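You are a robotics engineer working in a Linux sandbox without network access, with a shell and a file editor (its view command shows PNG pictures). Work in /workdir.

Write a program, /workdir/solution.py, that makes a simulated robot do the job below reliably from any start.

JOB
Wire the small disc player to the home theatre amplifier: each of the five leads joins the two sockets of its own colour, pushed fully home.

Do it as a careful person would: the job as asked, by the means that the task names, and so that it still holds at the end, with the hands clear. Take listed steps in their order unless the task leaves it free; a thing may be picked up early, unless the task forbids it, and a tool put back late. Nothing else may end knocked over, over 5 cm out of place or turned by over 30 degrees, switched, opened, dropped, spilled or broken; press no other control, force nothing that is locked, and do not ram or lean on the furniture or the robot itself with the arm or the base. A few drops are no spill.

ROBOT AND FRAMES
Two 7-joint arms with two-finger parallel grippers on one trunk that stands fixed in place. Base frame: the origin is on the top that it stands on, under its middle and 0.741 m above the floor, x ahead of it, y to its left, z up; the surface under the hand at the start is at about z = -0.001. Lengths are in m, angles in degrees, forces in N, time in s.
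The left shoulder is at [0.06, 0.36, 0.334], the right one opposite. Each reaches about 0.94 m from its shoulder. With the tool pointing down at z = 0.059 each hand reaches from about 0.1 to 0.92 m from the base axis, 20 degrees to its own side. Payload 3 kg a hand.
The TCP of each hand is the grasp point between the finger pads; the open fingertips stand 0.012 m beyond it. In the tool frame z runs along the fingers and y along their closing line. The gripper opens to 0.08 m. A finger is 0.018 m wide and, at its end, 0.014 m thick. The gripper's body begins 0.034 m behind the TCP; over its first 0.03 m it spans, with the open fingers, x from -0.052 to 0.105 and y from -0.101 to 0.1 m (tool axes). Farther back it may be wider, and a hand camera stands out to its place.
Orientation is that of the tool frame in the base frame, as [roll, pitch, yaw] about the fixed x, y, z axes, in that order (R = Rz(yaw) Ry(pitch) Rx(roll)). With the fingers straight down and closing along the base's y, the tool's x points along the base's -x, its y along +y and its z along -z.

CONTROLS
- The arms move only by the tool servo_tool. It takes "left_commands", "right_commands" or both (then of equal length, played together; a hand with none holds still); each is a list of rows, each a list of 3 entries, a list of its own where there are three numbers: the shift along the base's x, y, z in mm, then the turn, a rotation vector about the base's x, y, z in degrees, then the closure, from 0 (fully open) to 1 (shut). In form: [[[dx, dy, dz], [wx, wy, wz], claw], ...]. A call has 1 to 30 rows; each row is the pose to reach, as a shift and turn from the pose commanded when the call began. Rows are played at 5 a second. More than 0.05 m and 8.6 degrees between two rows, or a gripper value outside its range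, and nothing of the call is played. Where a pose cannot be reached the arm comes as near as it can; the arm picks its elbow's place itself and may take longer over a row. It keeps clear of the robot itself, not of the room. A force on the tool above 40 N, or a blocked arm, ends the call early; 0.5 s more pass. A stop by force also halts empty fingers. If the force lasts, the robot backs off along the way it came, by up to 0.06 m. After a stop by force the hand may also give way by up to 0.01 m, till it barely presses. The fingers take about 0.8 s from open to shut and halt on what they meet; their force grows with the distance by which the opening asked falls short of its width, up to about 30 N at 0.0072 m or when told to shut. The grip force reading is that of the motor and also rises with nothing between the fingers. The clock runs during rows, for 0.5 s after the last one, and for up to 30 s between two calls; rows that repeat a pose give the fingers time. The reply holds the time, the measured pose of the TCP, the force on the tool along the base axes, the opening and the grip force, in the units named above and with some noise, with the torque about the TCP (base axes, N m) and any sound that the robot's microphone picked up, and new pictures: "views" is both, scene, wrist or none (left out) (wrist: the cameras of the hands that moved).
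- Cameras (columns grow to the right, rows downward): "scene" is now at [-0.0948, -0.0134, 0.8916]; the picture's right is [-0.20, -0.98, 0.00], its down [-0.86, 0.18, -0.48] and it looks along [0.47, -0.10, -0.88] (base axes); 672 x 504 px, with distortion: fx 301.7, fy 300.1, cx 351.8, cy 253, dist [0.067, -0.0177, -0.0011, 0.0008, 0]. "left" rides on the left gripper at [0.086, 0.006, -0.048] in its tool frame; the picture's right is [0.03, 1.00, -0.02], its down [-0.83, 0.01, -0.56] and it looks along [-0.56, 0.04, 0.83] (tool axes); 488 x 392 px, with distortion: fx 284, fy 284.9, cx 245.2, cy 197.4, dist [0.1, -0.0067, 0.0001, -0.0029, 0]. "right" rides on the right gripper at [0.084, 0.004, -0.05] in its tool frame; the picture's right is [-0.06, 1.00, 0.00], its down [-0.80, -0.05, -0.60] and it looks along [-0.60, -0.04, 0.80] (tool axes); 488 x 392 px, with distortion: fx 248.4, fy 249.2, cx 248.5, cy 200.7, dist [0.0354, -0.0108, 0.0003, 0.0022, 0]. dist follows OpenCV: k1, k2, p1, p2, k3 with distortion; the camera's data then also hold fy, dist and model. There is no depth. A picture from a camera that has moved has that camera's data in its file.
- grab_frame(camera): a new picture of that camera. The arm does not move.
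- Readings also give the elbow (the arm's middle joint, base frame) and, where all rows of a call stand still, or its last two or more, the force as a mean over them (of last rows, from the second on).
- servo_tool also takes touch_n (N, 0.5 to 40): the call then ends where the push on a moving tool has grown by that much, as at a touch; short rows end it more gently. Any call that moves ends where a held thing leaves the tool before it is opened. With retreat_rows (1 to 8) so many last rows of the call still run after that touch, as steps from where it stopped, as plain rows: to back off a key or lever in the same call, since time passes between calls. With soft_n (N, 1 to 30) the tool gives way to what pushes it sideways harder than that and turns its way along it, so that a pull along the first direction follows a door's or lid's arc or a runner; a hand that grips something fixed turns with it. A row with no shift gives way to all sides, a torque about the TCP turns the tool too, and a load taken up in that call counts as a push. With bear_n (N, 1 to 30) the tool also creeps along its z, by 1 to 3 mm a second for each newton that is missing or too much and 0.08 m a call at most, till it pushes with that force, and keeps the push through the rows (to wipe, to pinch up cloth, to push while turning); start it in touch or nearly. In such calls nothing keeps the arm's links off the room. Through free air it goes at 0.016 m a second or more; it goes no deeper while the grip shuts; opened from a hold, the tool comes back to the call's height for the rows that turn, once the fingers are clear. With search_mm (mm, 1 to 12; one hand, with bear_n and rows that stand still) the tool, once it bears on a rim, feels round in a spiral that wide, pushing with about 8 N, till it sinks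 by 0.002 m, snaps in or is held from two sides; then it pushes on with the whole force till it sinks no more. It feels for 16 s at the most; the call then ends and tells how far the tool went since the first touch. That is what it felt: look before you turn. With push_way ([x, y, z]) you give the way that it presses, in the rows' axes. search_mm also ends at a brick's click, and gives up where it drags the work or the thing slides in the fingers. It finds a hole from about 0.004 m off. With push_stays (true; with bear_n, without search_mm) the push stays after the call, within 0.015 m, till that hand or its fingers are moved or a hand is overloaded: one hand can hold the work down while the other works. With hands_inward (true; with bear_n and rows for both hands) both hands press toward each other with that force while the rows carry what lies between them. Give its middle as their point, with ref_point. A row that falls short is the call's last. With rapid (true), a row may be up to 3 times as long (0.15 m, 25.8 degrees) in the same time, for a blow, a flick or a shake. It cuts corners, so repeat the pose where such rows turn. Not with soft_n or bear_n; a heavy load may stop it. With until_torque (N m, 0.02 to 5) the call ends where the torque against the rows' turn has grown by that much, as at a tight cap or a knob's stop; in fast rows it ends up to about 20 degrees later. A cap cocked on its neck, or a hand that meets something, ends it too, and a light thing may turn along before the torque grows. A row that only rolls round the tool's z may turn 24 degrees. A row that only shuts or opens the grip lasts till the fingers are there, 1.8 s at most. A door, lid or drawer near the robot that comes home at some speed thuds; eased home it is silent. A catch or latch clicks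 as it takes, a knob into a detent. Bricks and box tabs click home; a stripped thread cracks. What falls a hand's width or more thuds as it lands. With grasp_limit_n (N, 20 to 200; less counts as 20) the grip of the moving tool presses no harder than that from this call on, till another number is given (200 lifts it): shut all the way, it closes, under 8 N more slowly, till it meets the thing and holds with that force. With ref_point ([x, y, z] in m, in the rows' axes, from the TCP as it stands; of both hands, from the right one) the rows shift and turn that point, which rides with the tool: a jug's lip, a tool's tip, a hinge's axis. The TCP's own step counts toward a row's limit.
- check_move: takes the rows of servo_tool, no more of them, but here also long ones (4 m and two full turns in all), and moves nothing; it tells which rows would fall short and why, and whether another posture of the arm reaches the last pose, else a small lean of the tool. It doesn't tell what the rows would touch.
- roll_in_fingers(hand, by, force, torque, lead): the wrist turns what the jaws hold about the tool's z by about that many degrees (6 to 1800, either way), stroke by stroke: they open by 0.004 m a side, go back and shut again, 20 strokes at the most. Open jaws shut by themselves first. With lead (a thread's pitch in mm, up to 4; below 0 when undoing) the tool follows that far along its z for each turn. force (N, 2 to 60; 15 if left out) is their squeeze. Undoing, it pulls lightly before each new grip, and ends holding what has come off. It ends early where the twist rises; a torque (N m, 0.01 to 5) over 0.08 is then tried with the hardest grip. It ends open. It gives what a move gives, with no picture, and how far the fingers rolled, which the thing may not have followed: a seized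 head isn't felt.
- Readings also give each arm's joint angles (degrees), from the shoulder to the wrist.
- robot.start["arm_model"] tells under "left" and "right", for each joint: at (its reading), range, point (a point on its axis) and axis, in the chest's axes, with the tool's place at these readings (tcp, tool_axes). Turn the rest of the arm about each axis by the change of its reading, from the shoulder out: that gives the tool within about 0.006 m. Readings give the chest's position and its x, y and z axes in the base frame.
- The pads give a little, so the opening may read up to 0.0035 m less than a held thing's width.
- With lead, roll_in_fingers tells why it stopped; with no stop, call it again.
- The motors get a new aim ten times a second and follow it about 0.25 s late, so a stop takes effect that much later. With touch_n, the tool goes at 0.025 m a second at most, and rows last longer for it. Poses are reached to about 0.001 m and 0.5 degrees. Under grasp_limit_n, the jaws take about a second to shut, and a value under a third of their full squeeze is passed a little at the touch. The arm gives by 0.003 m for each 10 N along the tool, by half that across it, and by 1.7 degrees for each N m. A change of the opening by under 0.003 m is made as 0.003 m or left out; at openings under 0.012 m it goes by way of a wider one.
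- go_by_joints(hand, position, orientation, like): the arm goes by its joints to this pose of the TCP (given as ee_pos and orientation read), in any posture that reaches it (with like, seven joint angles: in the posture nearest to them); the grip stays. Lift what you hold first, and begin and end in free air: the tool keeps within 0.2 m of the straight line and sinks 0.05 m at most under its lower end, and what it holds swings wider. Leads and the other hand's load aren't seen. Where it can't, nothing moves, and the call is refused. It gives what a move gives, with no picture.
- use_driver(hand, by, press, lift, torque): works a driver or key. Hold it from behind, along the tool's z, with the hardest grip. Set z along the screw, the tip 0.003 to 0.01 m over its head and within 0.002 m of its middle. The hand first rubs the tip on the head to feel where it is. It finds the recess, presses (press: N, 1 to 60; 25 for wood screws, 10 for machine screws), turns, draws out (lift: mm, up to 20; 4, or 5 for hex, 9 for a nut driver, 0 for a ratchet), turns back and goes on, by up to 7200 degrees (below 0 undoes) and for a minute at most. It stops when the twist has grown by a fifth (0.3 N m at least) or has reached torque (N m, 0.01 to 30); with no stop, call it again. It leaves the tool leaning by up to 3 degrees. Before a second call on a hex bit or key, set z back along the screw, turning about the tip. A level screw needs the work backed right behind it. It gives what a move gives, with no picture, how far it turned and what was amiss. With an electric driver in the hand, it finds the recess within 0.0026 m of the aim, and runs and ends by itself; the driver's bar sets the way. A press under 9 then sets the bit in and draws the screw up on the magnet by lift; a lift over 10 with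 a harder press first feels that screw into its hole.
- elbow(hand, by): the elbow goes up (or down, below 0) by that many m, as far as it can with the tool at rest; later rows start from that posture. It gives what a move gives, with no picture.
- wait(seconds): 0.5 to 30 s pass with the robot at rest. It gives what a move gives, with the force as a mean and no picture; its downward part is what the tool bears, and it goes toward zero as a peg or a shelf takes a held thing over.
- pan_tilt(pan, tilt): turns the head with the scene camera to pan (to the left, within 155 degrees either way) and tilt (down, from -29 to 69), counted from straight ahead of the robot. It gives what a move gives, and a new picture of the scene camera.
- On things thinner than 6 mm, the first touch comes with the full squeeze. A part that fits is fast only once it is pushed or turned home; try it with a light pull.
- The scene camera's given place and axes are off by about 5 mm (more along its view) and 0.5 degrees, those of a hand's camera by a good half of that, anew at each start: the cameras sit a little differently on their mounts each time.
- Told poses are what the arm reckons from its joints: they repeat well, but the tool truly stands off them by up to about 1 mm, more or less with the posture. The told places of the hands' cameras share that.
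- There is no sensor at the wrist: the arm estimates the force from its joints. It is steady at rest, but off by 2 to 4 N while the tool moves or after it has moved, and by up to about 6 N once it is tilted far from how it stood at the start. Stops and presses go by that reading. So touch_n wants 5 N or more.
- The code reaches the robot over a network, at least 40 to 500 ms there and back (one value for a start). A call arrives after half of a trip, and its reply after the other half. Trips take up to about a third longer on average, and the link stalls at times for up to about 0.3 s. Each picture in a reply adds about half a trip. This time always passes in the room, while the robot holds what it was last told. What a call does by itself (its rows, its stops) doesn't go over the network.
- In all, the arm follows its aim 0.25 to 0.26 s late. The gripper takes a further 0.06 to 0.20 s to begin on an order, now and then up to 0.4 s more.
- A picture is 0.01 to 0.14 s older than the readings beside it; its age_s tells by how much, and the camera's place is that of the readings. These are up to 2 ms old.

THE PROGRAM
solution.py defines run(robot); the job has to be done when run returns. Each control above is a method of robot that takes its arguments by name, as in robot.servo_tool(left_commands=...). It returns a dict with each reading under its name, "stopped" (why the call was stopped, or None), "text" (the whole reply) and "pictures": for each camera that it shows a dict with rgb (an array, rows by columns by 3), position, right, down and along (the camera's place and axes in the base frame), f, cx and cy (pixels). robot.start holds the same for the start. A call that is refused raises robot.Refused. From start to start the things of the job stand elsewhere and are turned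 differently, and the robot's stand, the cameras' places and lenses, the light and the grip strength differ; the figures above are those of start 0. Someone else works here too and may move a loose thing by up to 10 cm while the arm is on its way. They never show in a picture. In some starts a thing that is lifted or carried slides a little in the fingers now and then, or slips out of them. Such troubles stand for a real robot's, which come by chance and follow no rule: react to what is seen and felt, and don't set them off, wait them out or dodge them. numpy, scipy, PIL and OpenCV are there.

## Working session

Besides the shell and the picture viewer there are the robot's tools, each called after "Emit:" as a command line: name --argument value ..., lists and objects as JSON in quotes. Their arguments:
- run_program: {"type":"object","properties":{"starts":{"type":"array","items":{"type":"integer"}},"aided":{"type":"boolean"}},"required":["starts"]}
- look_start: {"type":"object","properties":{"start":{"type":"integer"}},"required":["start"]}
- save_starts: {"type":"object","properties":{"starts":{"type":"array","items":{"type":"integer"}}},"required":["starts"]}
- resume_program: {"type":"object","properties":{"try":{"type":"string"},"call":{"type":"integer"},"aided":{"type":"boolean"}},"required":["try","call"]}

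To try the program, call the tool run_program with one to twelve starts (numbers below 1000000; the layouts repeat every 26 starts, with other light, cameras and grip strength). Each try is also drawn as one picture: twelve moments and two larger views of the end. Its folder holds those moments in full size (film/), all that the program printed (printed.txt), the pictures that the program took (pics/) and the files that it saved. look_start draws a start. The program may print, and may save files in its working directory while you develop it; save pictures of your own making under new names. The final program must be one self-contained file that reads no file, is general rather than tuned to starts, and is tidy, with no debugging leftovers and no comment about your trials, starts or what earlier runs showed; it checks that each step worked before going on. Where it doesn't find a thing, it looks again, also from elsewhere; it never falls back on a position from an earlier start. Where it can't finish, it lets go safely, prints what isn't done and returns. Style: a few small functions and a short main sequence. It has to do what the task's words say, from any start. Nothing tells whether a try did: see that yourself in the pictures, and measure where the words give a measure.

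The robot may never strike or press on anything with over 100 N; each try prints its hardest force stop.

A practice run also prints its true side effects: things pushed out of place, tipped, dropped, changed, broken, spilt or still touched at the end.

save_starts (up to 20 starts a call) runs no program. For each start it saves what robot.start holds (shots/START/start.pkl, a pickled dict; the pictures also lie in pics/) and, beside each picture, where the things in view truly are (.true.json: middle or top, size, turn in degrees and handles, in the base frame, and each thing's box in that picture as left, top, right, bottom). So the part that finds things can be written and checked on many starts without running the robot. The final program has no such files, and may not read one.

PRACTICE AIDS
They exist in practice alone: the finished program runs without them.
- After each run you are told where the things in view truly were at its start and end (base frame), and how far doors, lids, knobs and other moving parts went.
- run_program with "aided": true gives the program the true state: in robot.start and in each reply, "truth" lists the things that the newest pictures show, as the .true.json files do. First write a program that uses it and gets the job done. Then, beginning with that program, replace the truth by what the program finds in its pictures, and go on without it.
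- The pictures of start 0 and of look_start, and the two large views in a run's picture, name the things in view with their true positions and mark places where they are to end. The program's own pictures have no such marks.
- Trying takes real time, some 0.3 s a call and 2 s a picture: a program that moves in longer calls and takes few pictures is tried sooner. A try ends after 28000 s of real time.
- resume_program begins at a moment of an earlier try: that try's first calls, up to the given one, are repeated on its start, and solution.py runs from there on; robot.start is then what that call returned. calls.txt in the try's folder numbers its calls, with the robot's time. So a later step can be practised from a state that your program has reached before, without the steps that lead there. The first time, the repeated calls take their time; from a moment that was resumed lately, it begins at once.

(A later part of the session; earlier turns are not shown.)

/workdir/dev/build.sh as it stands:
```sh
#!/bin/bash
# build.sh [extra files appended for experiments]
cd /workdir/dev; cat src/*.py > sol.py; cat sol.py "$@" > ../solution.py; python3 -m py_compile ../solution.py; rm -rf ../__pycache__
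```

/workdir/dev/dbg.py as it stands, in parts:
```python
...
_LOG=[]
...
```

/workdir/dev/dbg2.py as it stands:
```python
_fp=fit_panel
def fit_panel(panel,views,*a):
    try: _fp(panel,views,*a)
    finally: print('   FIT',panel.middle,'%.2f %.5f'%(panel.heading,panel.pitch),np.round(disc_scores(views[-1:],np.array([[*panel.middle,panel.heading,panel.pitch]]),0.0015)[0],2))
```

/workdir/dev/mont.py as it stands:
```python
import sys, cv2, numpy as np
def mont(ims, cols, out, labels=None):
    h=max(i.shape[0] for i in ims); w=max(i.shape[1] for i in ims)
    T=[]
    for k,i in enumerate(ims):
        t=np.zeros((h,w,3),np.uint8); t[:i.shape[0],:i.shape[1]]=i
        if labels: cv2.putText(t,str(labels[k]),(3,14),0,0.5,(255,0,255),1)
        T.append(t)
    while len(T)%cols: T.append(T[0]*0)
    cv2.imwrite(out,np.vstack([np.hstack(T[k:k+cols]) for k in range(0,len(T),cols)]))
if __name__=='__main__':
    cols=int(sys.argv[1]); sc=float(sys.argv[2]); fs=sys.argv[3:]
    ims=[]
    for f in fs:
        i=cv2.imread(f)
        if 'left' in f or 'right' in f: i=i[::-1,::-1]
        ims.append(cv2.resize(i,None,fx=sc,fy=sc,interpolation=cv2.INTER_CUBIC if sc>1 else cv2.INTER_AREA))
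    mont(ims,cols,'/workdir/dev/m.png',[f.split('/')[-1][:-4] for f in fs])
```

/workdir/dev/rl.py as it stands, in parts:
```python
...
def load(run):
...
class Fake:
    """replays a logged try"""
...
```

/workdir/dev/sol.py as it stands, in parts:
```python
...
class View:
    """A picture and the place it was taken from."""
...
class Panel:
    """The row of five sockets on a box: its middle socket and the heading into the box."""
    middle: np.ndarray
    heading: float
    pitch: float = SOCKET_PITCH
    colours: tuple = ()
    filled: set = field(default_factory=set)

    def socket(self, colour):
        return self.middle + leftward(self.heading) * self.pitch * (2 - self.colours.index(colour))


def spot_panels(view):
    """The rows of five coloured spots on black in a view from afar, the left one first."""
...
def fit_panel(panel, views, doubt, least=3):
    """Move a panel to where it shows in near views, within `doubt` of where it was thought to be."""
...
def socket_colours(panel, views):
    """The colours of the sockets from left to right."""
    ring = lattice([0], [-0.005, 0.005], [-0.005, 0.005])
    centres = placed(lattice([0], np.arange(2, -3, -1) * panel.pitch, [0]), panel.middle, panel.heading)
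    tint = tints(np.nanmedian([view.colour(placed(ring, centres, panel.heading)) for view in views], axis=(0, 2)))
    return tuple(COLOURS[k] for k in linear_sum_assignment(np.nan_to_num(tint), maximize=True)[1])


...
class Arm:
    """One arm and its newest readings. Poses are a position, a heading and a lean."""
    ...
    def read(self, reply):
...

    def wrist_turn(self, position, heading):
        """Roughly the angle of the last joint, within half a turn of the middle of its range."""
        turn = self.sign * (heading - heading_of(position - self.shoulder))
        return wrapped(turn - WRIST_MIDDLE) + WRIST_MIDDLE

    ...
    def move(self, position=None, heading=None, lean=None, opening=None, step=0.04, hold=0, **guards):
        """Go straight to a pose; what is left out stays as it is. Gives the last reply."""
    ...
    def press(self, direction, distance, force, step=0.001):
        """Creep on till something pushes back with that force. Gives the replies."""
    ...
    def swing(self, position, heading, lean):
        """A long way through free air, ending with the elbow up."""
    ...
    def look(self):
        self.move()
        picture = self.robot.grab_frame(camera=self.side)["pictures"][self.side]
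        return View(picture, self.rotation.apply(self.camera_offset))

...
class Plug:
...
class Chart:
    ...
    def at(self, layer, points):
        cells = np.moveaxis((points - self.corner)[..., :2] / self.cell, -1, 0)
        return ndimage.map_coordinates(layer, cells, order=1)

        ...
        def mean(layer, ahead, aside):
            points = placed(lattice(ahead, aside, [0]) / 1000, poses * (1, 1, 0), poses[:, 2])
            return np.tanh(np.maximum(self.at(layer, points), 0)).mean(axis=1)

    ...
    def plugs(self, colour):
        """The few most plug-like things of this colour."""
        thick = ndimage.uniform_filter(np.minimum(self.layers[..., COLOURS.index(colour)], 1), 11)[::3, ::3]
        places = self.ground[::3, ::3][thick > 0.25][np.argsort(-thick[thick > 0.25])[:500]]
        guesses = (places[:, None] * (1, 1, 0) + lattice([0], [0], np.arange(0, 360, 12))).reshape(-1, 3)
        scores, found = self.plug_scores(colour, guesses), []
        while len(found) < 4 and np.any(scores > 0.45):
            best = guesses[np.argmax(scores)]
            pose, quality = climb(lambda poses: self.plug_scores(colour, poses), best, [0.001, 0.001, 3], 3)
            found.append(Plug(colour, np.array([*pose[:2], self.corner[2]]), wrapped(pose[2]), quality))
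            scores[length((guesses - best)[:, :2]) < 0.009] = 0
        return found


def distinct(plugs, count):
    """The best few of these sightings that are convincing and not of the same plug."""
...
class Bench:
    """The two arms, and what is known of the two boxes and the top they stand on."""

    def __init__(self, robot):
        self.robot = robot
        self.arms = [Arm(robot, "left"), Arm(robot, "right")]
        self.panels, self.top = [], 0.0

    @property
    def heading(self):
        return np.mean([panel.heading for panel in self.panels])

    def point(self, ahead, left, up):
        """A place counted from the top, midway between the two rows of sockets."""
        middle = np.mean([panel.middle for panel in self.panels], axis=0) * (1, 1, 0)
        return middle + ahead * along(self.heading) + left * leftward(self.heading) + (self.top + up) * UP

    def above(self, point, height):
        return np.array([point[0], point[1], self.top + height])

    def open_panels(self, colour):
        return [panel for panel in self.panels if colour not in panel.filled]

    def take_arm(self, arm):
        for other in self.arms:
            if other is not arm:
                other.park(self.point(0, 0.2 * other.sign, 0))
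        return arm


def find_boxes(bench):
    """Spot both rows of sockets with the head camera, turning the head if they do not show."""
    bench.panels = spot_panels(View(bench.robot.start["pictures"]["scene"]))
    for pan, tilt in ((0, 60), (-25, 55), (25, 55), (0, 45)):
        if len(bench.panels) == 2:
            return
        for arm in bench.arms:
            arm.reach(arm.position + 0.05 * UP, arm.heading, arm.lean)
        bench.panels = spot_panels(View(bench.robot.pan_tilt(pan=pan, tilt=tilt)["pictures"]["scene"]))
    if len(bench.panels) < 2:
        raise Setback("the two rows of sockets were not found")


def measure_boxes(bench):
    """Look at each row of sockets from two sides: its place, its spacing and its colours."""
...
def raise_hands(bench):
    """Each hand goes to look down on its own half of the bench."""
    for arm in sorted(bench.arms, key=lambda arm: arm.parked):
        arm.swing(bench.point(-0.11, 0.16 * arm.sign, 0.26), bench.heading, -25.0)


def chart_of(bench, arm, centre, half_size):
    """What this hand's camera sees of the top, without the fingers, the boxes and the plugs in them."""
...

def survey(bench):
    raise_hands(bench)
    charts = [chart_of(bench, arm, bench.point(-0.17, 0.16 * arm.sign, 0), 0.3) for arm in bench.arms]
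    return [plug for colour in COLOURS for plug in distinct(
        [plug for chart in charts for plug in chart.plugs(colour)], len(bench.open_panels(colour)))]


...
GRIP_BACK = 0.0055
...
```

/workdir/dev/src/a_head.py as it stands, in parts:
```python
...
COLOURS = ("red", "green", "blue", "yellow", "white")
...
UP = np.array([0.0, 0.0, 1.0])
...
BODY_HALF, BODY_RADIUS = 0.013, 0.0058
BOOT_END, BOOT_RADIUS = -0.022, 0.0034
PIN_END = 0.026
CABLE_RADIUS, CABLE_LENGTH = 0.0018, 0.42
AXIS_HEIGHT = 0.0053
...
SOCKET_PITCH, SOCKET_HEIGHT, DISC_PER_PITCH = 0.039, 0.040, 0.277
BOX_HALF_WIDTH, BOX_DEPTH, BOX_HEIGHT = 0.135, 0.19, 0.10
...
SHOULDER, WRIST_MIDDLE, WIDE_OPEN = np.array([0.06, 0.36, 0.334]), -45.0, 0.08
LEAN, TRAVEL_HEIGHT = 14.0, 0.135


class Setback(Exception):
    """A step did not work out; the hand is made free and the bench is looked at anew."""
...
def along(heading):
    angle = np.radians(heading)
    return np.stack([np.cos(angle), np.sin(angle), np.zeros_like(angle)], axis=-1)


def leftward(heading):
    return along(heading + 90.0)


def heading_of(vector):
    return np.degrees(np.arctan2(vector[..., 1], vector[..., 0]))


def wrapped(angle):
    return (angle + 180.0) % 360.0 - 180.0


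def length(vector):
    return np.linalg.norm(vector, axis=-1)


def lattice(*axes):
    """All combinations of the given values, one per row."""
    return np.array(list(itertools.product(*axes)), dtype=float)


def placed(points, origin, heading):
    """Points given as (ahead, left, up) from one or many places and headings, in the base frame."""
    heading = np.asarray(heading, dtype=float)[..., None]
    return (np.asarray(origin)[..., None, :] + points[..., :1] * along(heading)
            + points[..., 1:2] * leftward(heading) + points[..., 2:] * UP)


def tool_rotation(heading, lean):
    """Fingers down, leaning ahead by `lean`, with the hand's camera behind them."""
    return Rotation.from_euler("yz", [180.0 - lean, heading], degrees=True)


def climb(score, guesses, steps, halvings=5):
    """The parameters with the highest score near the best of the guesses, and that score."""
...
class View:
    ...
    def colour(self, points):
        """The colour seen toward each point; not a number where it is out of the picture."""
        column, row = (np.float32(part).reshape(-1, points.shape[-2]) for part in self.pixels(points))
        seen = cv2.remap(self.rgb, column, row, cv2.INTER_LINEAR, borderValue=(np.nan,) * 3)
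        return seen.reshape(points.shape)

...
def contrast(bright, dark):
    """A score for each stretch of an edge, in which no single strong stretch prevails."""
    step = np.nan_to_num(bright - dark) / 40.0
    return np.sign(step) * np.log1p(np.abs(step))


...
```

View /workdir/dev/m.png

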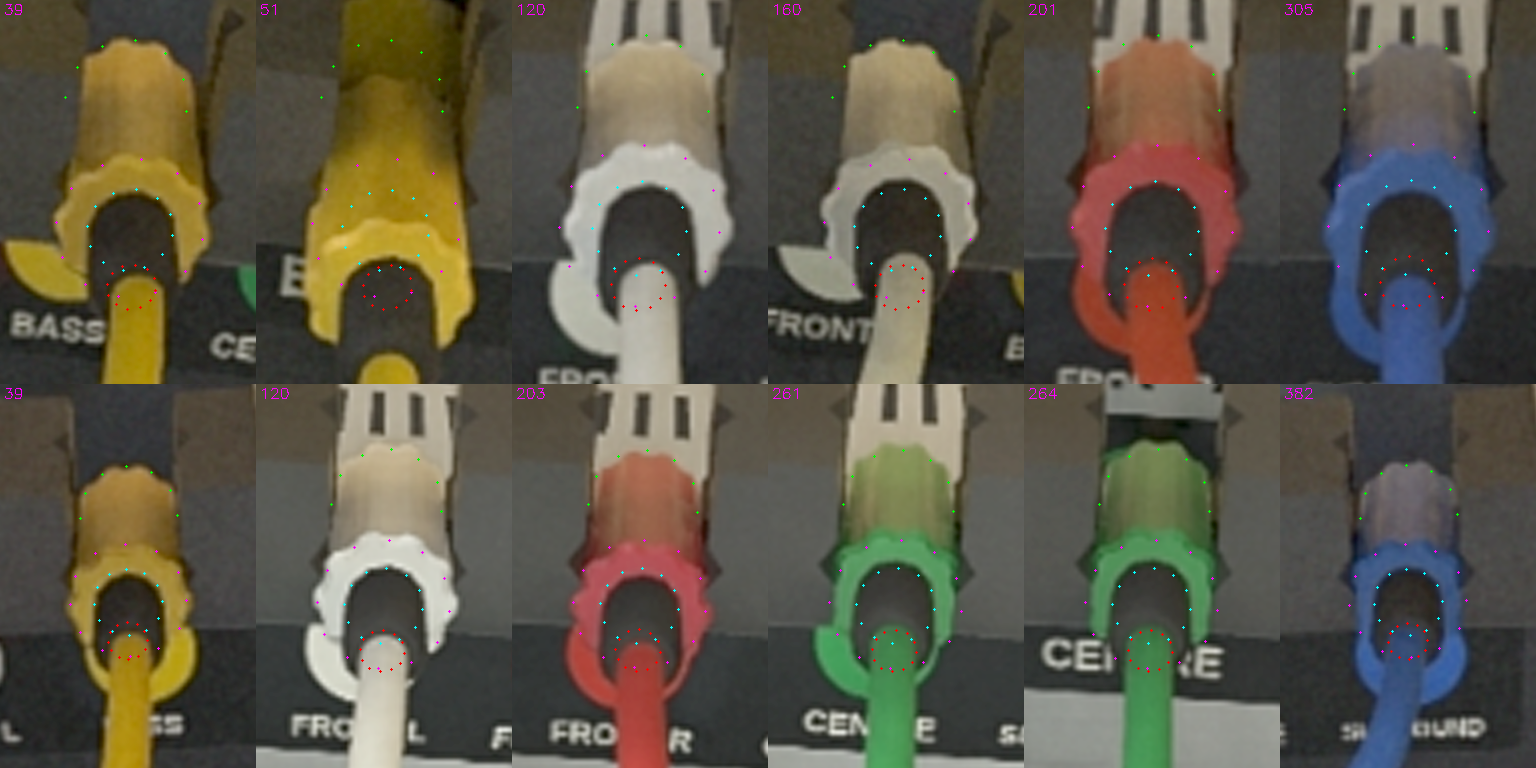

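```bash
cd /workdir/dev; python3 - <<'E'
import re
p='src/d_plugs.py'; s=open(p).read()
s=s.replace('''    heading: float
    quality: float = 0.0

''','''    heading: float
    quality: float
    cable: np.ndarray

    def outline(self):
        body = lattice(np.linspace(-BODY_HALF, BODY_HALF, 9), [-0.005, 0.005], [0])
        axis = lattice(np.linspace(BOOT_END, PIN_END, 16), [0], [0])
        return placed(np.vstack([body, axis]), self.middle, self.heading)

''')
s=s.replace('''            found.append(Plug(colour, np.array([*pose[:2], self.corner[2]]), wrapped(pose[2]), quality))
            scores[length((guesses - best)[:, :2]) < 0.009] = 0
        return found
''','''            middle, heading = np.array([*pose[:2], self.corner[2]]), wrapped(pose[2])
            cable = self.follow(colour, middle + BOOT_END * along(heading), heading + 180)
            found.append(Plug(colour, middle, heading, quality, cable))
            scores[length((guesses - best)[:, :2]) < 0.009] = 0
        return found

    def ridges(self, colour):
        layer = self.layers[..., COLOURS.index(colour)]
        return layer - np.maximum(cv2.morphologyEx(layer, cv2.MORPH_OPEN, np.ones((9, 9))), 0)

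    def follow(self, colour, start, heading):
        """Points a centimetre apart along the cable that leaves this place, as far as it shows."""
        ridges, turns = np.tanh(2 * self.ridges(colour)), np.arange(-32.0, 33.0, 4.0)
        paths, headings, scores = start[None, None], np.array([heading]), np.zeros(1)
        for _ in range(16):
            headings = (headings[:, None] + turns).ravel()
            paths = np.repeat(paths, len(turns), axis=0)
            stretch = placed(lattice([0.0025, 0.005, 0.0075, 0.01], [0], [0]), paths[:, -1], headings)
            scores = (scores[:, None] - (turns / 45) ** 2).ravel() + self.at(ridges, stretch).mean(axis=1)
            best = np.argsort(-scores)[:150]
            paths, headings, scores = np.hstack([paths, stretch[:, -1:]])[best], headings[best], scores[best]
        lost = ndimage.maximum_filter1d(self.at(ridges, paths[0]), 3, origin=-1) < 0.25
        return paths[0, :max(np.argmax(np.append(lost, True)), 4)]
''')
open(p,'w').write(s)

p='src/e_bench.py'; s=open(p).read()
s=s.replace('''        self.panels, self.top = [], 0.0
''','''        self.panels, self.top = [], 0.0
        self.plugs, self.cables, self.snags = [], np.zeros((0, 3)), []
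''')
s=s.replace('''        for arm in bench.arms:
            arm.reach(arm.position + 0.05 * UP, arm.heading, arm.lean)
''','''        for arm in bench.arms:
            arm.swing(np.array([0.42, 0.42 * arm.sign, 0.36]), 0.0, 0.0)
''')
s=s[:s.index('def survey(bench)')]+'''def cable_points(bench, chart, colour):
    """Where a cable runs, as seen from straight above: near a socket it hangs in the air."""
    points = chart.ground[::2, ::2][chart.ridges(colour)[::2, ::2] > 0.35]
    for panel in bench.panels:
        if colour in panel.filled:
            rise = np.interp(length(points - panel.socket(colour)), [0.06, 0.17], [SOCKET_HEIGHT - AXIS_HEIGHT, 0])
            rays = chart.view.origin - points
            points = points + rays * (rise / rays[:, 2])[:, None]
    return points


def survey(bench):
    """Find the loose plugs and all cables."""
    raise_hands(bench)
    charts = [chart_of(bench, arm, bench.point(-0.17, 0.16 * arm.sign, 0), 0.3) for arm in bench.arms]
    bench.plugs = [plug for colour in COLOURS if bench.open_panels(colour) for plug in distinct(
        [plug for chart in charts for plug in chart.plugs(colour)], len(bench.open_panels(colour)))]
    halves = [np.vstack([cable_points(bench, chart, colour) for colour in COLOURS]) for chart in charts]
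    bench.cables = np.vstack([points[arm.sign * (points - bench.point(0, 0, 0)) @ leftward(bench.heading) > -0.01]
                              for arm, points in zip(bench.arms, halves)])


'''
open(p,'w').write(s)

p='src/a_head.py'; s=open(p).read()
s=s.replace("CABLE_RADIUS, CABLE_LENGTH = 0.0018, 0.42","CABLE_RADIUS, CABLE_LENGTH = 0.0018, 0.47")
s=s.replace("LEAN, TRAVEL_HEIGHT = 14.0, 0.135\n",'''LEAN, TRAVEL_HEIGHT, CARRY_HEIGHT, GRIP_BACK = 14.0, 0.135, 0.095, 0.0055
HAND = np.vstack([lattice([-0.009, 0.009], [-0.024, 0, 0.024], [0.012, -0.01]),
                  lattice([-0.032, 0.032], np.linspace(-0.1, 0.1, 11), [-0.034, -0.07, -0.11]),
                  lattice([-0.052, 0.07, 0.105], [-0.045, 0, 0.045], [-0.045, -0.08])])
''')
open(p,'w').write(s)

p='src/c_arm.py'; s=open(p).read()
s=s.replace('''    def wrist_turn(self''','''    @property
    def holding(self):
        return self.opening == 0 and self.gap > 0.0008

    def wrist_turn(self''')
open(p,'w').write(s)
E
cat > src/f_plan.py <<'E'
# ---------------------------------------------------------------- planning

@dataclass
class Grip:
    """Where an arm takes a lead: by the plug's body, or by the cable `slack` behind the plug's middle."""
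    arm: Arm
    spot: np.ndarray
    heading: float
    slack: float = 0.0
    lean: float = LEAN
    opening: float = 0.018
    cost: float = 0.0


def tip_drop(lean):
    """How far the fingertips reach below the grasp point."""
    return 0.012 * np.cos(np.radians(lean)) + 0.009 * np.sin(np.radians(lean))


def hand_room(bench, spots, headings, lean):
    """How far a hand that touches the top there stays from the boxes, their plugs and the robot's stand."""
    blocks = [(np.array([0.0, y, 0.0]), 0.0, (x, half, 1.0))
              for x, y, half in ((0.07, 0, 0.06), (0.16, SHOULDER[1], 0.11), (0.16, -SHOULDER[1], 0.11))]
    for panel in bench.panels:
        blocks.append((panel.middle + BOX_DEPTH / 2 * along(panel.heading), panel.heading,
                       (BOX_DEPTH / 2, BOX_HALF_WIDTH, BOX_HEIGHT - SOCKET_HEIGHT)))
        blocks += [(panel.socket(colour), panel.heading, (0.04, 0.008, 0.006)) for colour in panel.filled]
    hand = placed(tool_rotation(0, lean).apply(HAND), spots * (1, 1, 0) + (bench.top + tip_drop(lean)) * UP, headings)
    return np.min([(np.abs((hand - centre) @ np.array([along(heading), leftward(heading), UP]).T) - half_size)
                   .max(axis=-1).min(axis=-1) for centre, heading, half_size in blocks], axis=0)


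def clutter_around(bench, plug):
    """Everything on the bench but this plug and the first stretch of its cable."""
    own = np.linspace(plug.cable[:-1], plug.cable[1:], 5).reshape(-1, 3)
    foreign = cKDTree(own[:, :2]).query(bench.cables[:, :2])[0] > 0.0055
    outlines = [other.outline() for other in bench.plugs if other is not plug]
    return cKDTree(np.vstack([bench.cables[foreign], *outlines])[:, :2])


def finger_room(clutter, spots, headings, opening):
    """How far the open fingers stay from the clutter."""
    footprint = lattice(np.linspace(-0.008, 0.01, 7), np.linspace(-1, 1, 15) * (opening / 2 + 0.012), [0])
    return clutter.query(placed(footprint, spots, headings)[..., :2])[0].min(axis=-1)


def best_grip(bench, plug, panel):
    """The plug's body if there is room for the hand, else a free bit of cable near it."""
    clutter, grips = clutter_around(bench, plug), []
    for arm in bench.arms:
        grips.append(Grip(arm, plug.middle - GRIP_BACK * along(plug.heading), plug.heading))
        for k, skew in itertools.product(range(2, len(plug.cable) - 1), (0, -25, 25)):
            heading = heading_of(plug.cable[k - 1] - plug.cable[k + 1]) + skew
            grips.append(Grip(arm, plug.cable[k], heading, 0.01 * k - BOOT_END, 0.0, 0.013, 2 + 0.1 * k + abs(skew) / 50))
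    for grip in grips:
        strain = grip.arm.strain(grip.spot, grip.heading)
        room = finger_room(clutter, grip.spot, grip.heading, grip.opening)
        if grip.slack:
            grip.cost += np.interp(room, [0.002, 0.008], [0.8, 0])
        else:
            strain = max(strain, grip.arm.strain(panel.socket(plug.colour) - 0.05 * along(panel.heading), panel.heading))
        grip.cost += (strain + 4 * (room < 0.0028) + 4 * sum(length(grip.spot - snag) < 0.012 for snag in bench.snags)
                      + 100 * (strain > 1 or hand_room(bench, grip.spot, grip.heading, grip.lean) < 0.005))
    return min(grips, key=lambda grip: grip.cost)


def free_place(bench, plug, grip):
    """A spot and heading to lay a held lead down at, so that its plug is easy to pick up."""
    poses = lattice(np.arange(-0.26, -0.06, 0.015), np.arange(-0.33, 0.34, 0.015), np.arange(-60, 61, 20))
    middles, headings = placed(poses * (1, 1, 0), bench.point(0, 0, 0), bench.heading), bench.heading + poses[:, 2]
    spots, clutter = middles - grip.slack * along(headings), clutter_around(bench, plug)
    costs = (np.interp(finger_room(clutter, middles, headings, 0.018), [0, 0.012, 0.03], [5, 1, 0])
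             + np.interp(finger_room(clutter, spots, headings, grip.opening), [0, 0.01], [0.7, 0])
             + np.interp(hand_room(bench, middles, headings, LEAN), [0.01, 0.02, 0.05], [20, 1, 0])
             + 20 * (hand_room(bench, spots, headings, grip.lean) < 0.02) + 20 * (grip.arm.strain(spots, headings) > 0.95)
             + 5 * length(spots - grip.spot) + np.abs(wrapped(headings - heading_of(middles - plug.cable[-1]))) / 60)
    for snag in bench.snags:
        costs += length(middles - snag) < 0.03
    for panel in bench.panels:
        if plug.colour in panel.filled:
            costs += 20 * (length(middles - panel.socket(plug.colour)) > 0.75 * CABLE_LENGTH)
    return spots[np.argmin(costs)], headings[np.argmin(costs)]


def would_cover(bench, colour, plug):
    """Whether a lead with both ends in will run across this plug of another lead."""
    ends = np.array([panel.socket(colour) for panel in bench.panels])
    knees = ends - 0.07 * along(bench.heading)
    sag = np.sqrt(max((CABLE_LENGTH - 0.07) ** 2 - length(ends[0] - ends[1]) ** 2, 0)) / 2
    bend = knees.mean(axis=0) - sag * along(bench.heading)
    course = np.vstack([np.linspace(ends, knees, 8), np.linspace(knees, bend, 20)])
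    return colour != plug.colour and length((course - plug.middle)[..., :2]).min() < 0.03


def next_step(bench):
    """The plug to deal with next, the box it goes to, and how to take it."""
    def cost(step):
        plug, panel, grip = step
        buries = sum(would_cover(bench, plug.colour, other) for other in bench.plugs)
        saves = sum(would_cover(bench, colour, own) for colour in COLOURS for own in bench.plugs
                    if own.colour == plug.colour and bench.open_panels(colour))
        return (grip.cost + 0.7 * (buries - saves) + 8 * length(plug.middle - panel.socket(plug.colour))
                + 8 * len(bench.open_panels(plug.colour)))

    return min(((plug, panel, best_grip(bench, plug, panel))
                for plug in bench.plugs for panel in bench.open_panels(plug.colour)), key=cost)


E
cat > src/g_handle.py <<'E'
# ---------------------------------------------------------------- handling a lead

def rim_scores(view, middles, heading, pitches):
    """How well a plug seen from behind shows at each pose: its black boot, and its body's two rims."""
    def across(ahead, radius, first, last):
        angles = np.radians(np.linspace(first, last, 9))
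        ring = np.stack([0 * angles, np.cos(angles), np.sin(angles)], axis=-1)
        centres = middles + ahead * (along(heading) + np.radians(pitches)[:, None] * UP)
        reach = 0.005 * length(middles[0] - view.origin)
        return [view.colour(placed((radius + side * reach) * ring, centres, heading)) for side in (-1, 1)]

    def fall(*arc):
        return contrast(*(rgb.max(axis=-1) for rgb in across(*arc))).mean(axis=1)

    boot = (fall(BOOT_END, CABLE_RADIUS, 20, 160) - fall(-BODY_HALF, BOOT_RADIUS, 10, 170)) / 2
    rear = (fall(-BODY_HALF, BODY_RADIUS, -30, 10) + fall(-BODY_HALF, BODY_RADIUS, 170, 210)) / 2
    front = contrast(length(np.subtract(*across(BODY_HALF, BODY_RADIUS, 50, 130))), 0).mean(axis=1)
    return boot, (rear + front) / 2


def measure_hold(arm):
    """Where the held plug's middle is from the grasp point (ahead, left, up), and its pitch."""
    view, usual = arm.look(), np.array([GRIP_BACK, 0, AXIS_HEIGHT - tip_drop(LEAN) - 0.0005, 0])

    def score(holds):
        rims = rim_scores(view, placed(holds[:, :3], arm.position, arm.heading), arm.heading, holds[:, 3])
        return sum(rims) - length((holds - usual) * (20, 20, 20, 0.01))

    shifts = lattice([-0.004, 0, 0.004], [-0.001, 0, 0.001], np.arange(-0.005, 0.0051, 0.0005), np.arange(-16, 17, 2))
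    hold, quality = climb(score, usual + shifts, [0.001, 0.0003, 0.0003, 1], 3)
    print('   HOLD', (hold - usual) * (1000, 1000, 1000, 1), round(quality, 2))
    return usual


def pick_up(bench, plug, grip):
    """Feel for the top beside the plug or its cable, close the fingers and lift."""
    arm, spot, heading = bench.take_arm(grip.arm), grip.spot, grip.heading
    arm.move(opening=grip.opening)
    arm.swing(bench.above(spot, TRAVEL_HEIGHT), heading, grip.lean)
    if not grip.slack:
        sightings = chart_of(bench, arm, plug.middle, 0.06).plugs(plug.colour)
        seen = distinct([near for near in sightings if length(near.middle - plug.middle) < 0.008], 1)
        if not seen:
            raise Setback(f"the {plug.colour} plug is not where it was seen")
        spot, heading = seen[0].middle - GRIP_BACK * along(seen[0].heading), seen[0].heading
    arm.reach(bench.above(spot, CARRY_HEIGHT), heading, grip.lean, step=0.02)
    arm.reach(bench.above(spot, tip_drop(grip.lean) + 0.015), heading, grip.lean, touch_n=10)
    arm.press(-UP, 0.022, 6.0)
    print('   TOUCH', (arm.position[2] - tip_drop(grip.lean) - bench.top) * 1000)
    if arm.position[2] - tip_drop(grip.lean) > bench.top + 0.0028:
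        raise Setback(f"something lies beside the {plug.colour} lead")
    arm.move(arm.position + 0.0005 * UP)
    arm.move(opening=0.0)
    if not arm.holding or not (grip.slack or 0.008 < arm.gap < 0.0115):
        raise Setback(f"the {plug.colour} lead is not in the fingers")
    arm.reach(bench.above(spot, CARRY_HEIGHT + 0.8 * grip.slack), heading, grip.lean, step=0.012)


def lay_down(bench, plug, grip):
    """Lower what is held while drawing back, so that a dangling plug comes to lie ahead of the fingers."""
    arm, (spot, heading) = grip.arm, free_place(bench, plug, grip)
    height = CARRY_HEIGHT + 0.8 * grip.slack
    print('   LAY', spot + grip.slack * along(heading), heading)
    arm.move(bench.above(arm.position, height), step=0.012)
    arm.move(bench.above(spot + 0.7 * grip.slack * along(heading), height), heading, grip.lean, step=0.015)
    arm.look()
    arm.move(bench.above(spot, tip_drop(grip.lean) + 0.005), heading, grip.lean, touch_n=8)


def let_go(bench, arm):
    """Open the fingers a little, rise clear of the cables, then open them wide."""
    arm.move(opening=max(arm.opening, arm.gap + 0.008 * (arm.opening == 0)))
    arm.move(bench.above(arm.position - 0.012 * along(arm.heading), TRAVEL_HEIGHT), step=0.02)
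    arm.move(opening=WIDE_OPEN)


def snapped(replies):
    return any("snap" in (reply.get("heard") or "") for reply in replies)


def insert(arm, panel, colour):
    """Guide the held plug's pin into its socket. Tells whether it has snapped home already."""
    def place(short, up=0.0):
        """The grasp point for which the plug stands that far short of home and above it."""
        front = hold[:3] + (BODY_HALF + short, 0, np.radians(hold[3]) * PIN_END - up)
        return placed(-front[None], panel.socket(colour), panel.heading)[0]

    hold = measure_hold(arm)
    for _ in range(3):
        arm.reach(place(0.065, 0.047), panel.heading, LEAN, step=0.02)
        view = arm.look()
        fit_panel(panel, [view], 0.016)
        print('   COLOURS', socket_colours(panel, [view]) == panel.colours)
        arm.reach(place(0.024, 0.012), panel.heading, LEAN, step=0.02)
        fit_panel(panel, [view, arm.look()], 0.004)
        hold = measure_hold(arm)
        for short in (0.019, 0.0165):
            arm.reach(place(short), panel.heading, LEAN, hold=1)
        home = snapped(arm.press(along(panel.heading), 0.03, 12.0))
        print('   SHORT', (place(0) - arm.position) @ along(panel.heading) * 1000, home)
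        if home or (place(0) - arm.position) @ along(panel.heading) < 0.008:
            return home
        arm.reach(place(0.024), panel.heading, LEAN, step=0.005)
    raise Setback(f"the {colour} plug does not find its socket")


def protrusion(view, panel, colour):
    """How far the plug in a socket stands out from home; None if there is no plug."""
    def score(shifts):
        middles = placed(shifts - (BODY_HALF, 0, 0), panel.socket(colour), panel.heading)
        return rim_scores(view, middles, panel.heading, np.zeros(len(shifts)))[0]

    shift, quality = climb(score, lattice(np.arange(-0.014, 0.004, 0.0005), np.linspace(-0.003, 0.003, 7), [0]),
                           [0.0003, 0.0003, 0], 2)
    print('   OUT', colour, shift * 1000, round(quality, 2))
    return -shift[0] if quality > 0.3 else None


def face_socket(bench, arm, panel, place):
    arm.reach(bench.above(place - 0.06 * along(panel.heading), TRAVEL_HEIGHT), panel.heading, 0.0)
    view = arm.look()
    fit_panel(panel, [view], 0.028)
    return view


def push_home(bench, arm, panel, colour, home):
    """Take a plug that stands out by its boot, where it cannot slide in the fingers, and push till it snaps."""
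    for _ in range(8):
        out = protrusion(face_socket(bench, arm, panel, (panel.middle + panel.socket(colour)) / 2), panel, colour)
        if out is None:
            raise Setback(f"the {colour} plug is not in its socket")
        if home:
            return panel.filled.add(colour)
        behind = panel.socket(colour) - (min(out, 0.006) + 0.0405) * along(panel.heading) + 0.008 * UP
        arm.reach(bench.above(behind, CARRY_HEIGHT), panel.heading, LEAN, opening=0.018, hold=2)
        arm.reach(behind, panel.heading, LEAN, touch_n=8)
        arm.move(opening=0.0)
        arm.look()
        for force in (20.0, 28.0, 35.0):
            replies = arm.press(along(panel.heading), 0.022, force)
            home = snapped(replies)
            if home or not replies[-1]["stopped"]:
                break
        arm.look()
        let_go(bench, arm)
    raise Setback(f"the {colour} plug does not go home")


def deal_with(bench, plug, panel, grip):
    """Plug one end in or, where it cannot be taken well enough for that, lay it somewhere better."""
    try:
        pick_up(bench, plug, grip)
        if not grip.slack:
            home = insert(grip.arm, panel, plug.colour)
            let_go(bench, grip.arm)
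            push_home(bench, grip.arm, panel, plug.colour, home)
    except Setback as setback:
        print(setback)
        bench.snags.append(grip.spot)
    if grip.arm.holding:
        lay_down(bench, plug, grip)
    let_go(bench, grip.arm)


E
cat > src/h_main.py <<'E'
# ---------------------------------------------------------------- the job

def run(robot):
    bench = Bench(robot)
    find_boxes(bench)
    raise_hands(bench)
    measure_boxes(bench)
    for _ in range(26):
        survey(bench)
        if not bench.plugs:
            break
        deal_with(bench, *next_step(bench))
    print('open', [(c, len(bench.open_panels(c))) for c in COLOURS if bench.open_panels(c)], _)
E
cat >> dbg2.py <<'E'

_dw=deal_with
def deal_with(bench,plug,panel,grip):
    d=plug.middle-bench.point(0,0,0)
    print('  ====',plug.colour,'PA'[panel is bench.panels[1]],grip.arm.side,'at d%.3f s%.3f h%.0f q%.2f'%(-d@along(bench.heading),d@leftward(bench.heading),wrapped(plug.heading-bench.heading),plug.quality),'slack %.3f cost %.1f'%(grip.slack,grip.cost))
    _LOG.append(('note',{},'note',dict(plugs=[vars(p) for p in bench.plugs],cables=bench.cables,grip={k:v for k,v in vars(grip).items() if k!='arm'},panels=[{**vars(p),'filled':set(p.filled)} for p in bench.panels],top=bench.top,snags=list(bench.snags))))
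    return _dw(bench,plug,panel,grip)
E
./build.sh dbg2.py dbg.py
cat > t10.py <<'E'
# replay surveys of a run offline and draw the plan
import sys,rl,cv2,numpy as np,time
import sol; from sol import *
from mont import mont
L=rl.load(sys.argv[1]); rob=rl.Fake(L); b=Bench(rob); find_boxes(b); raise_hands(b); measure_boxes(b)
ks=[k for k,(n,kw,r,st) in enumerate(L) if n=='grab_frame' and 'survey' in st][::2]
order=[('yellow',1),('yellow',0),('white',0),('white',1),('red',0),None,None,None,('blue',0),None]
sol.raise_hands=lambda b:None
ims=[]
for j,k in enumerate(ks):
    if j and order[j-1]: b.panels[order[j-1][1]].filled.add(order[j-1][0])
    if j not in (0,2,3,4,5,9): continue
    rob.k=k-2; t=time.time(); V=[]; oc=sol.chart_of
    def co(*a): c=oc(*a); V.append(c.view); return c
    sol.chart_of=co; survey(b); sol.chart_of=oc; t1=time.time(); st=next_step(b); t2=time.time()
    cell=0.0014; c=b.point(0,0,AXIS_HEIGHT); A=np.arange(0.02,-0.34,-cell); B=np.arange(0.37,-0.37,-cell)
    g=placed(lattice(A,B,[0]),c,b.heading).reshape(len(A),len(B),3)
    i=[np.nan_to_num(v.colour(g)) for v in V]; i[0][:,len(B)//2:]=i[1][:,len(B)//2:]; im=np.ascontiguousarray(i[0].astype(np.uint8)[:,:,::-1])
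    px=lambda P:np.round(np.stack([(0.37-(P-c)@leftward(b.heading))/cell,(0.02-(P-c)@along(b.heading))/cell],-1)).astype(np.int32)
    for x,y in px(b.cables):
        if 0<=y<im.shape[0] and 0<=x<im.shape[1]: im[y,x]=(255,0,255)
    for p in b.plugs:
        cv2.polylines(im,[px(p.cable)],False,(0,0,0),1)
        gr=best_grip(b,p,b.open_panels(p.colour)[0]); w=gr.opening/2+0.012
        cv2.polylines(im,[px(placed(np.array([[-.008,-w,0],[.01,-w,0],[.01,w,0],[-.008,w,0]]),gr.spot,gr.heading))],True,(255,255,0) if gr.cost<4 else (0,0,255),1+(p is st[0]))
        if gr.slack:
            t3=time.time(); s,h=free_place(b,p,gr); print('fp',time.time()-t3); cv2.arrowedLine(im,tuple(map(int,px(s))),tuple(map(int,px(s+gr.slack*along(h)))),(0,128,255),2)
    ims.append(im); print(k,round(t1-t,2),round(t2-t1,2),st[0].colour,st[2].cost)
mont(ims,3,'m.png')
E
python3 t10.py 016_start1
```

```text
Traceback (most recent call last):
  File "/workdir/dev/t10.py", line 3, in <module>
    import sol; from sol import *
    ^^^^^^^^^^
  File "/workdir/dev/sol.py", line 37, in <module>
    HAND = np.vstack([lattice([-0.009, 0.009], [-0.024, 0, 0.024], [0.012, -0.01]),
                      ^^^^^^^
NameError: name 'lattice' is not defined
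```

View /workdir/dev/m.png

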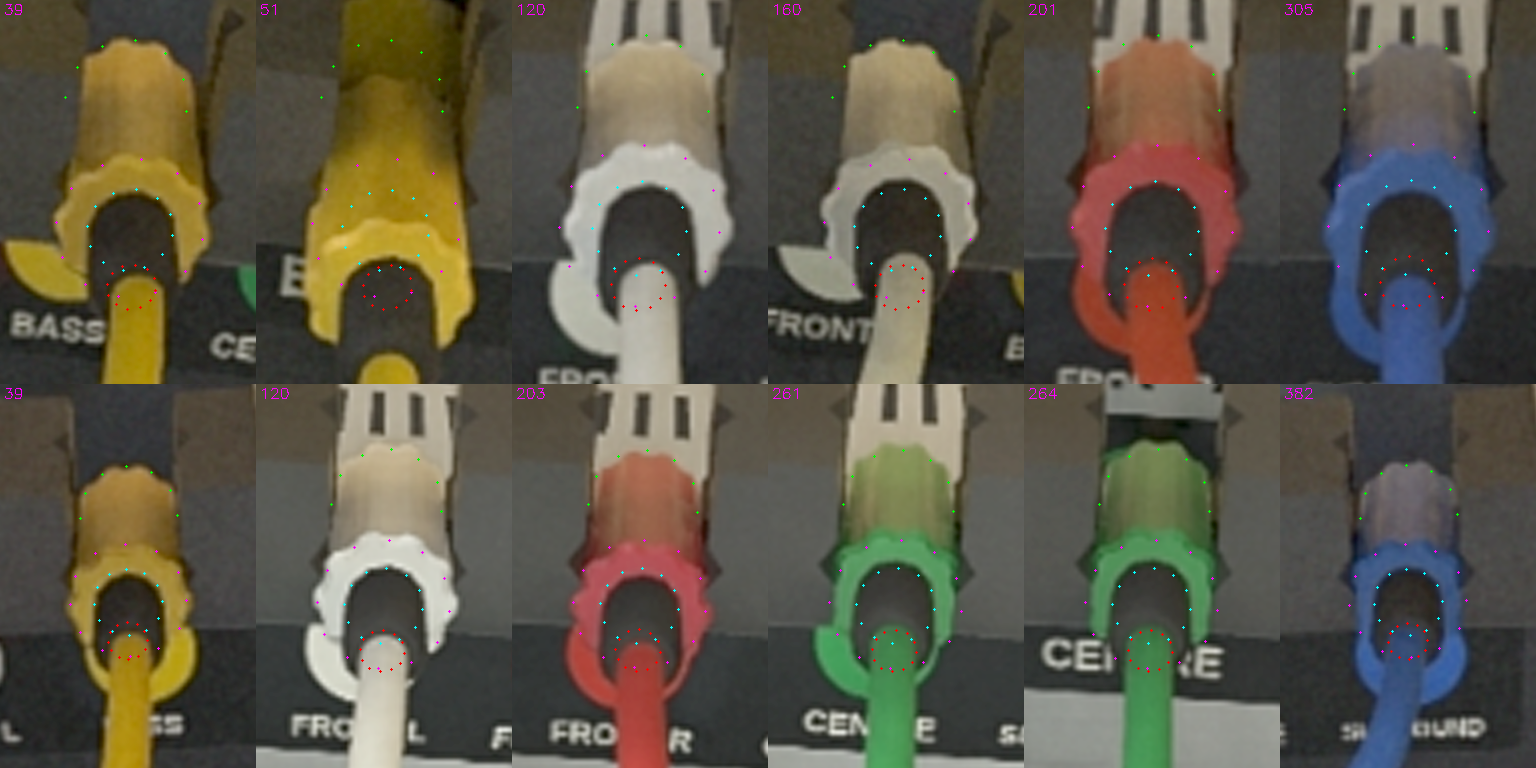

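```bash
cd /workdir/dev; python3 - <<'E'
p='src/a_head.py'; s=open(p).read()
i=s.index('HAND = '); j=s.index('\n\n',i); hand=s[i:j+1]; s=s[:i]+s[j+1:]; open(p,'w').write(s)
p='src/f_plan.py'; s=open(p).read()
s=s.replace("planning\n\n","planning\n\n# Points on the fingers, the body and the camera of a hand, in tool axes.\n"+hand+"\n\n",1); open(p,'w').write(s)
E
./build.sh dbg2.py dbg.py; python3 t10.py 016_start1
```

```text
fp 0.7254095077514648
fp 0.6598238945007324
fp 0.6765398979187012
fp 0.6959421634674072
fp 0.7159464359283447
19 1.23 0.49 red 0.7120228753572548
fp 0.8550035953521729
fp 0.8574116230010986
fp 0.8384835720062256
fp 0.7992031574249268
fp 0.7974634170532227
100 0.94 0.42 red 0.6786695568693079
fp 0.9229691028594971
fp 0.9365882873535156
fp 0.9994003772735596
fp 1.0421674251556396
fp 0.8785338401794434
fp 0.9071352481842041
140 0.89 0.34 white 3.368852676826177
fp 0.9982690811157227
fp 1.0115320682525635
fp 0.9377226829528809
fp 0.9766349792480469
fp 0.9715077877044678
181 0.72 0.32 red 3.122237654790807
fp 1.124842643737793
fp 1.0692577362060547
fp 1.0944907665252686
fp 1.1432757377624512
221 0.82 0.25 red 3.5698461239011543
fp 1.127701759338379
fp 1.0292024612426758
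fp 1.0492527484893799
fp 1.114246129989624
326 0.92 0.22 red 3.5695315662129894
```

View /workdir/dev/m.png

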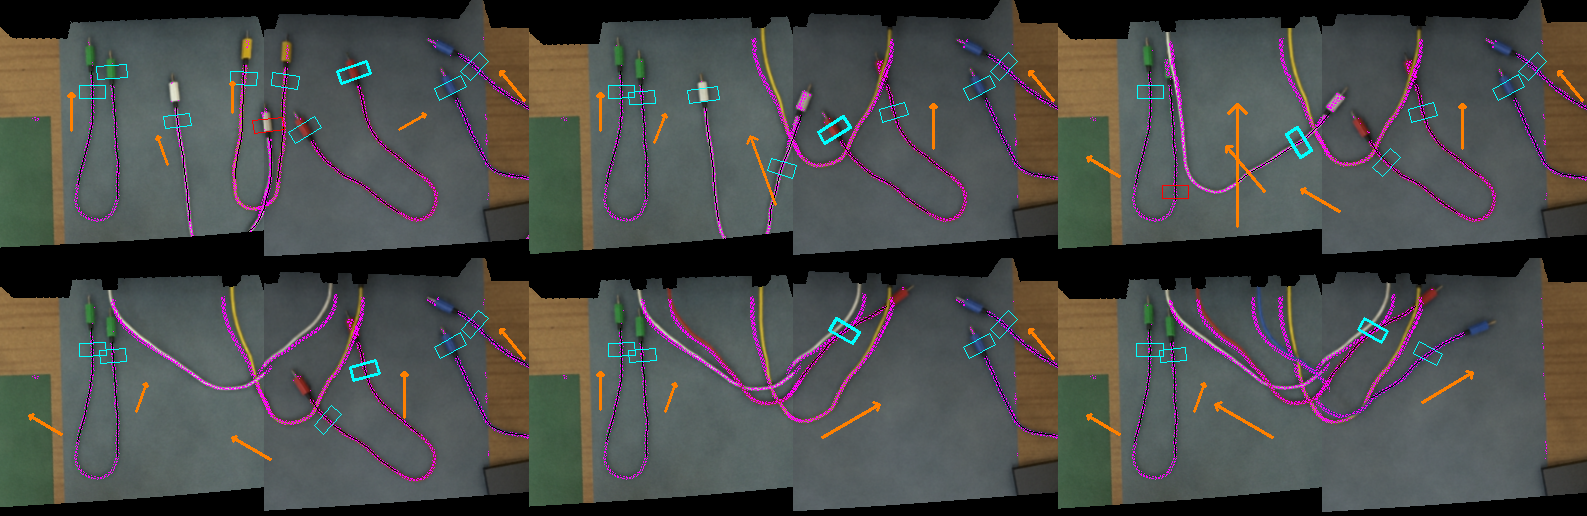

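```bash
cd /workdir/dev; python3 - <<'E'
p='src/f_plan.py'; s=open(p).read()
s=s.replace('''    own = np.linspace(plug.cable[:-1], plug.cable[1:], 5).reshape(-1, 3)
    foreign = cKDTree(own[:, :2]).query(bench.cables[:, :2])[0] > 0.0055
''','''    own = np.vstack([plug.outline(), *np.linspace(plug.cable[:-1], plug.cable[1:], 5)])
    foreign = cKDTree(own[:, :2]).query(bench.cables[:, :2])[0] > 0.005
''')
open(p,'w').write(s)
E
./build.sh dbg2.py dbg.py
cat > pl.py <<'E'
# pl.py run [slice] [mm/px]: surveys with the plan that followed
import sys,rl,cv2,numpy as np
from sol import *
from mont import mont
ims=[];lab=[]
cell=float(sys.argv[1])/1000
for arg in sys.argv[2:]:
    run,_,sl=arg.partition('@')
    L=rl.load(run); rob=rl.Fake(L); arms={h:Arm(rob,h) for h in('left','right')}; V=[];I=[];LB=[]
    notes=[(k,x[3]) for k,x in enumerate(L) if x[0]=='note']
    for k,(n,kw,r,st) in enumerate(L):
        if isinstance(r,str): continue
        if 'left_ee_pos' in r: last=r
        if n=='grab_frame' and 'survey' in st:
            h=kw['camera']; a=arms[h]; a.read(last); V.append(View(r['pictures'][h],a.rotation.apply(a.camera_offset)))
            if len(V)<2: continue
            N=next((x for j,x in notes if j==k+1),None); M=N or notes[-1][1]
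            hd=np.mean([p['heading'] for p in M['panels']]); c=np.mean([p['middle'] for p in M['panels']],0); c[2]=M['top']+AXIS_HEIGHT
            A=np.arange(0.04,-0.32,-cell); B=np.arange(0.37,-0.37,-cell)
            g=placed(lattice(A,B,[0]),c,hd).reshape(len(A),len(B),3)
            i=[np.nan_to_num(v.colour(g)) for v in V]; i[0][:,len(B)//2:]=i[1][:,len(B)//2:]; im=np.ascontiguousarray(i[0].astype(np.uint8)[:,:,::-1]); V=[]
            px=lambda P:np.round(np.stack([(0.37-(P-c)@leftward(hd))/cell,(0.04-(P-c)@along(hd))/cell],-1)).astype(np.int32)
            if N:
                gr=N['grip']; w=gr['opening']/2+0.012
                cv2.polylines(im,[px(placed(np.array([[-.008,-w,0],[.01,-w,0],[.01,w,0],[-.008,w,0]]),gr['spot'],gr['heading']))],True,(255,255,0),1)
                for p in N['plugs']: cv2.circle(im,tuple(map(int,px(p['middle']+0.026*along(p['heading'])))),2,(255,0,255),-1)
            I.append(im); LB.append(f'{run[9:]}:{k}')
    if sl:
        idx=list(range(len(I)))[slice(*[int(x) if x else None for x in sl.split(':')])] if ':' in sl else [int(x) for x in sl.split(',')]
        I=[I[j] for j in idx]; LB=[LB[j] for j in idx]
    ims+=I; lab+=LB
mont(ims,max(1,min(len(ims),1600//ims[0].shape[1])),'m.png',lab)
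E
```

```text
(no output)
```

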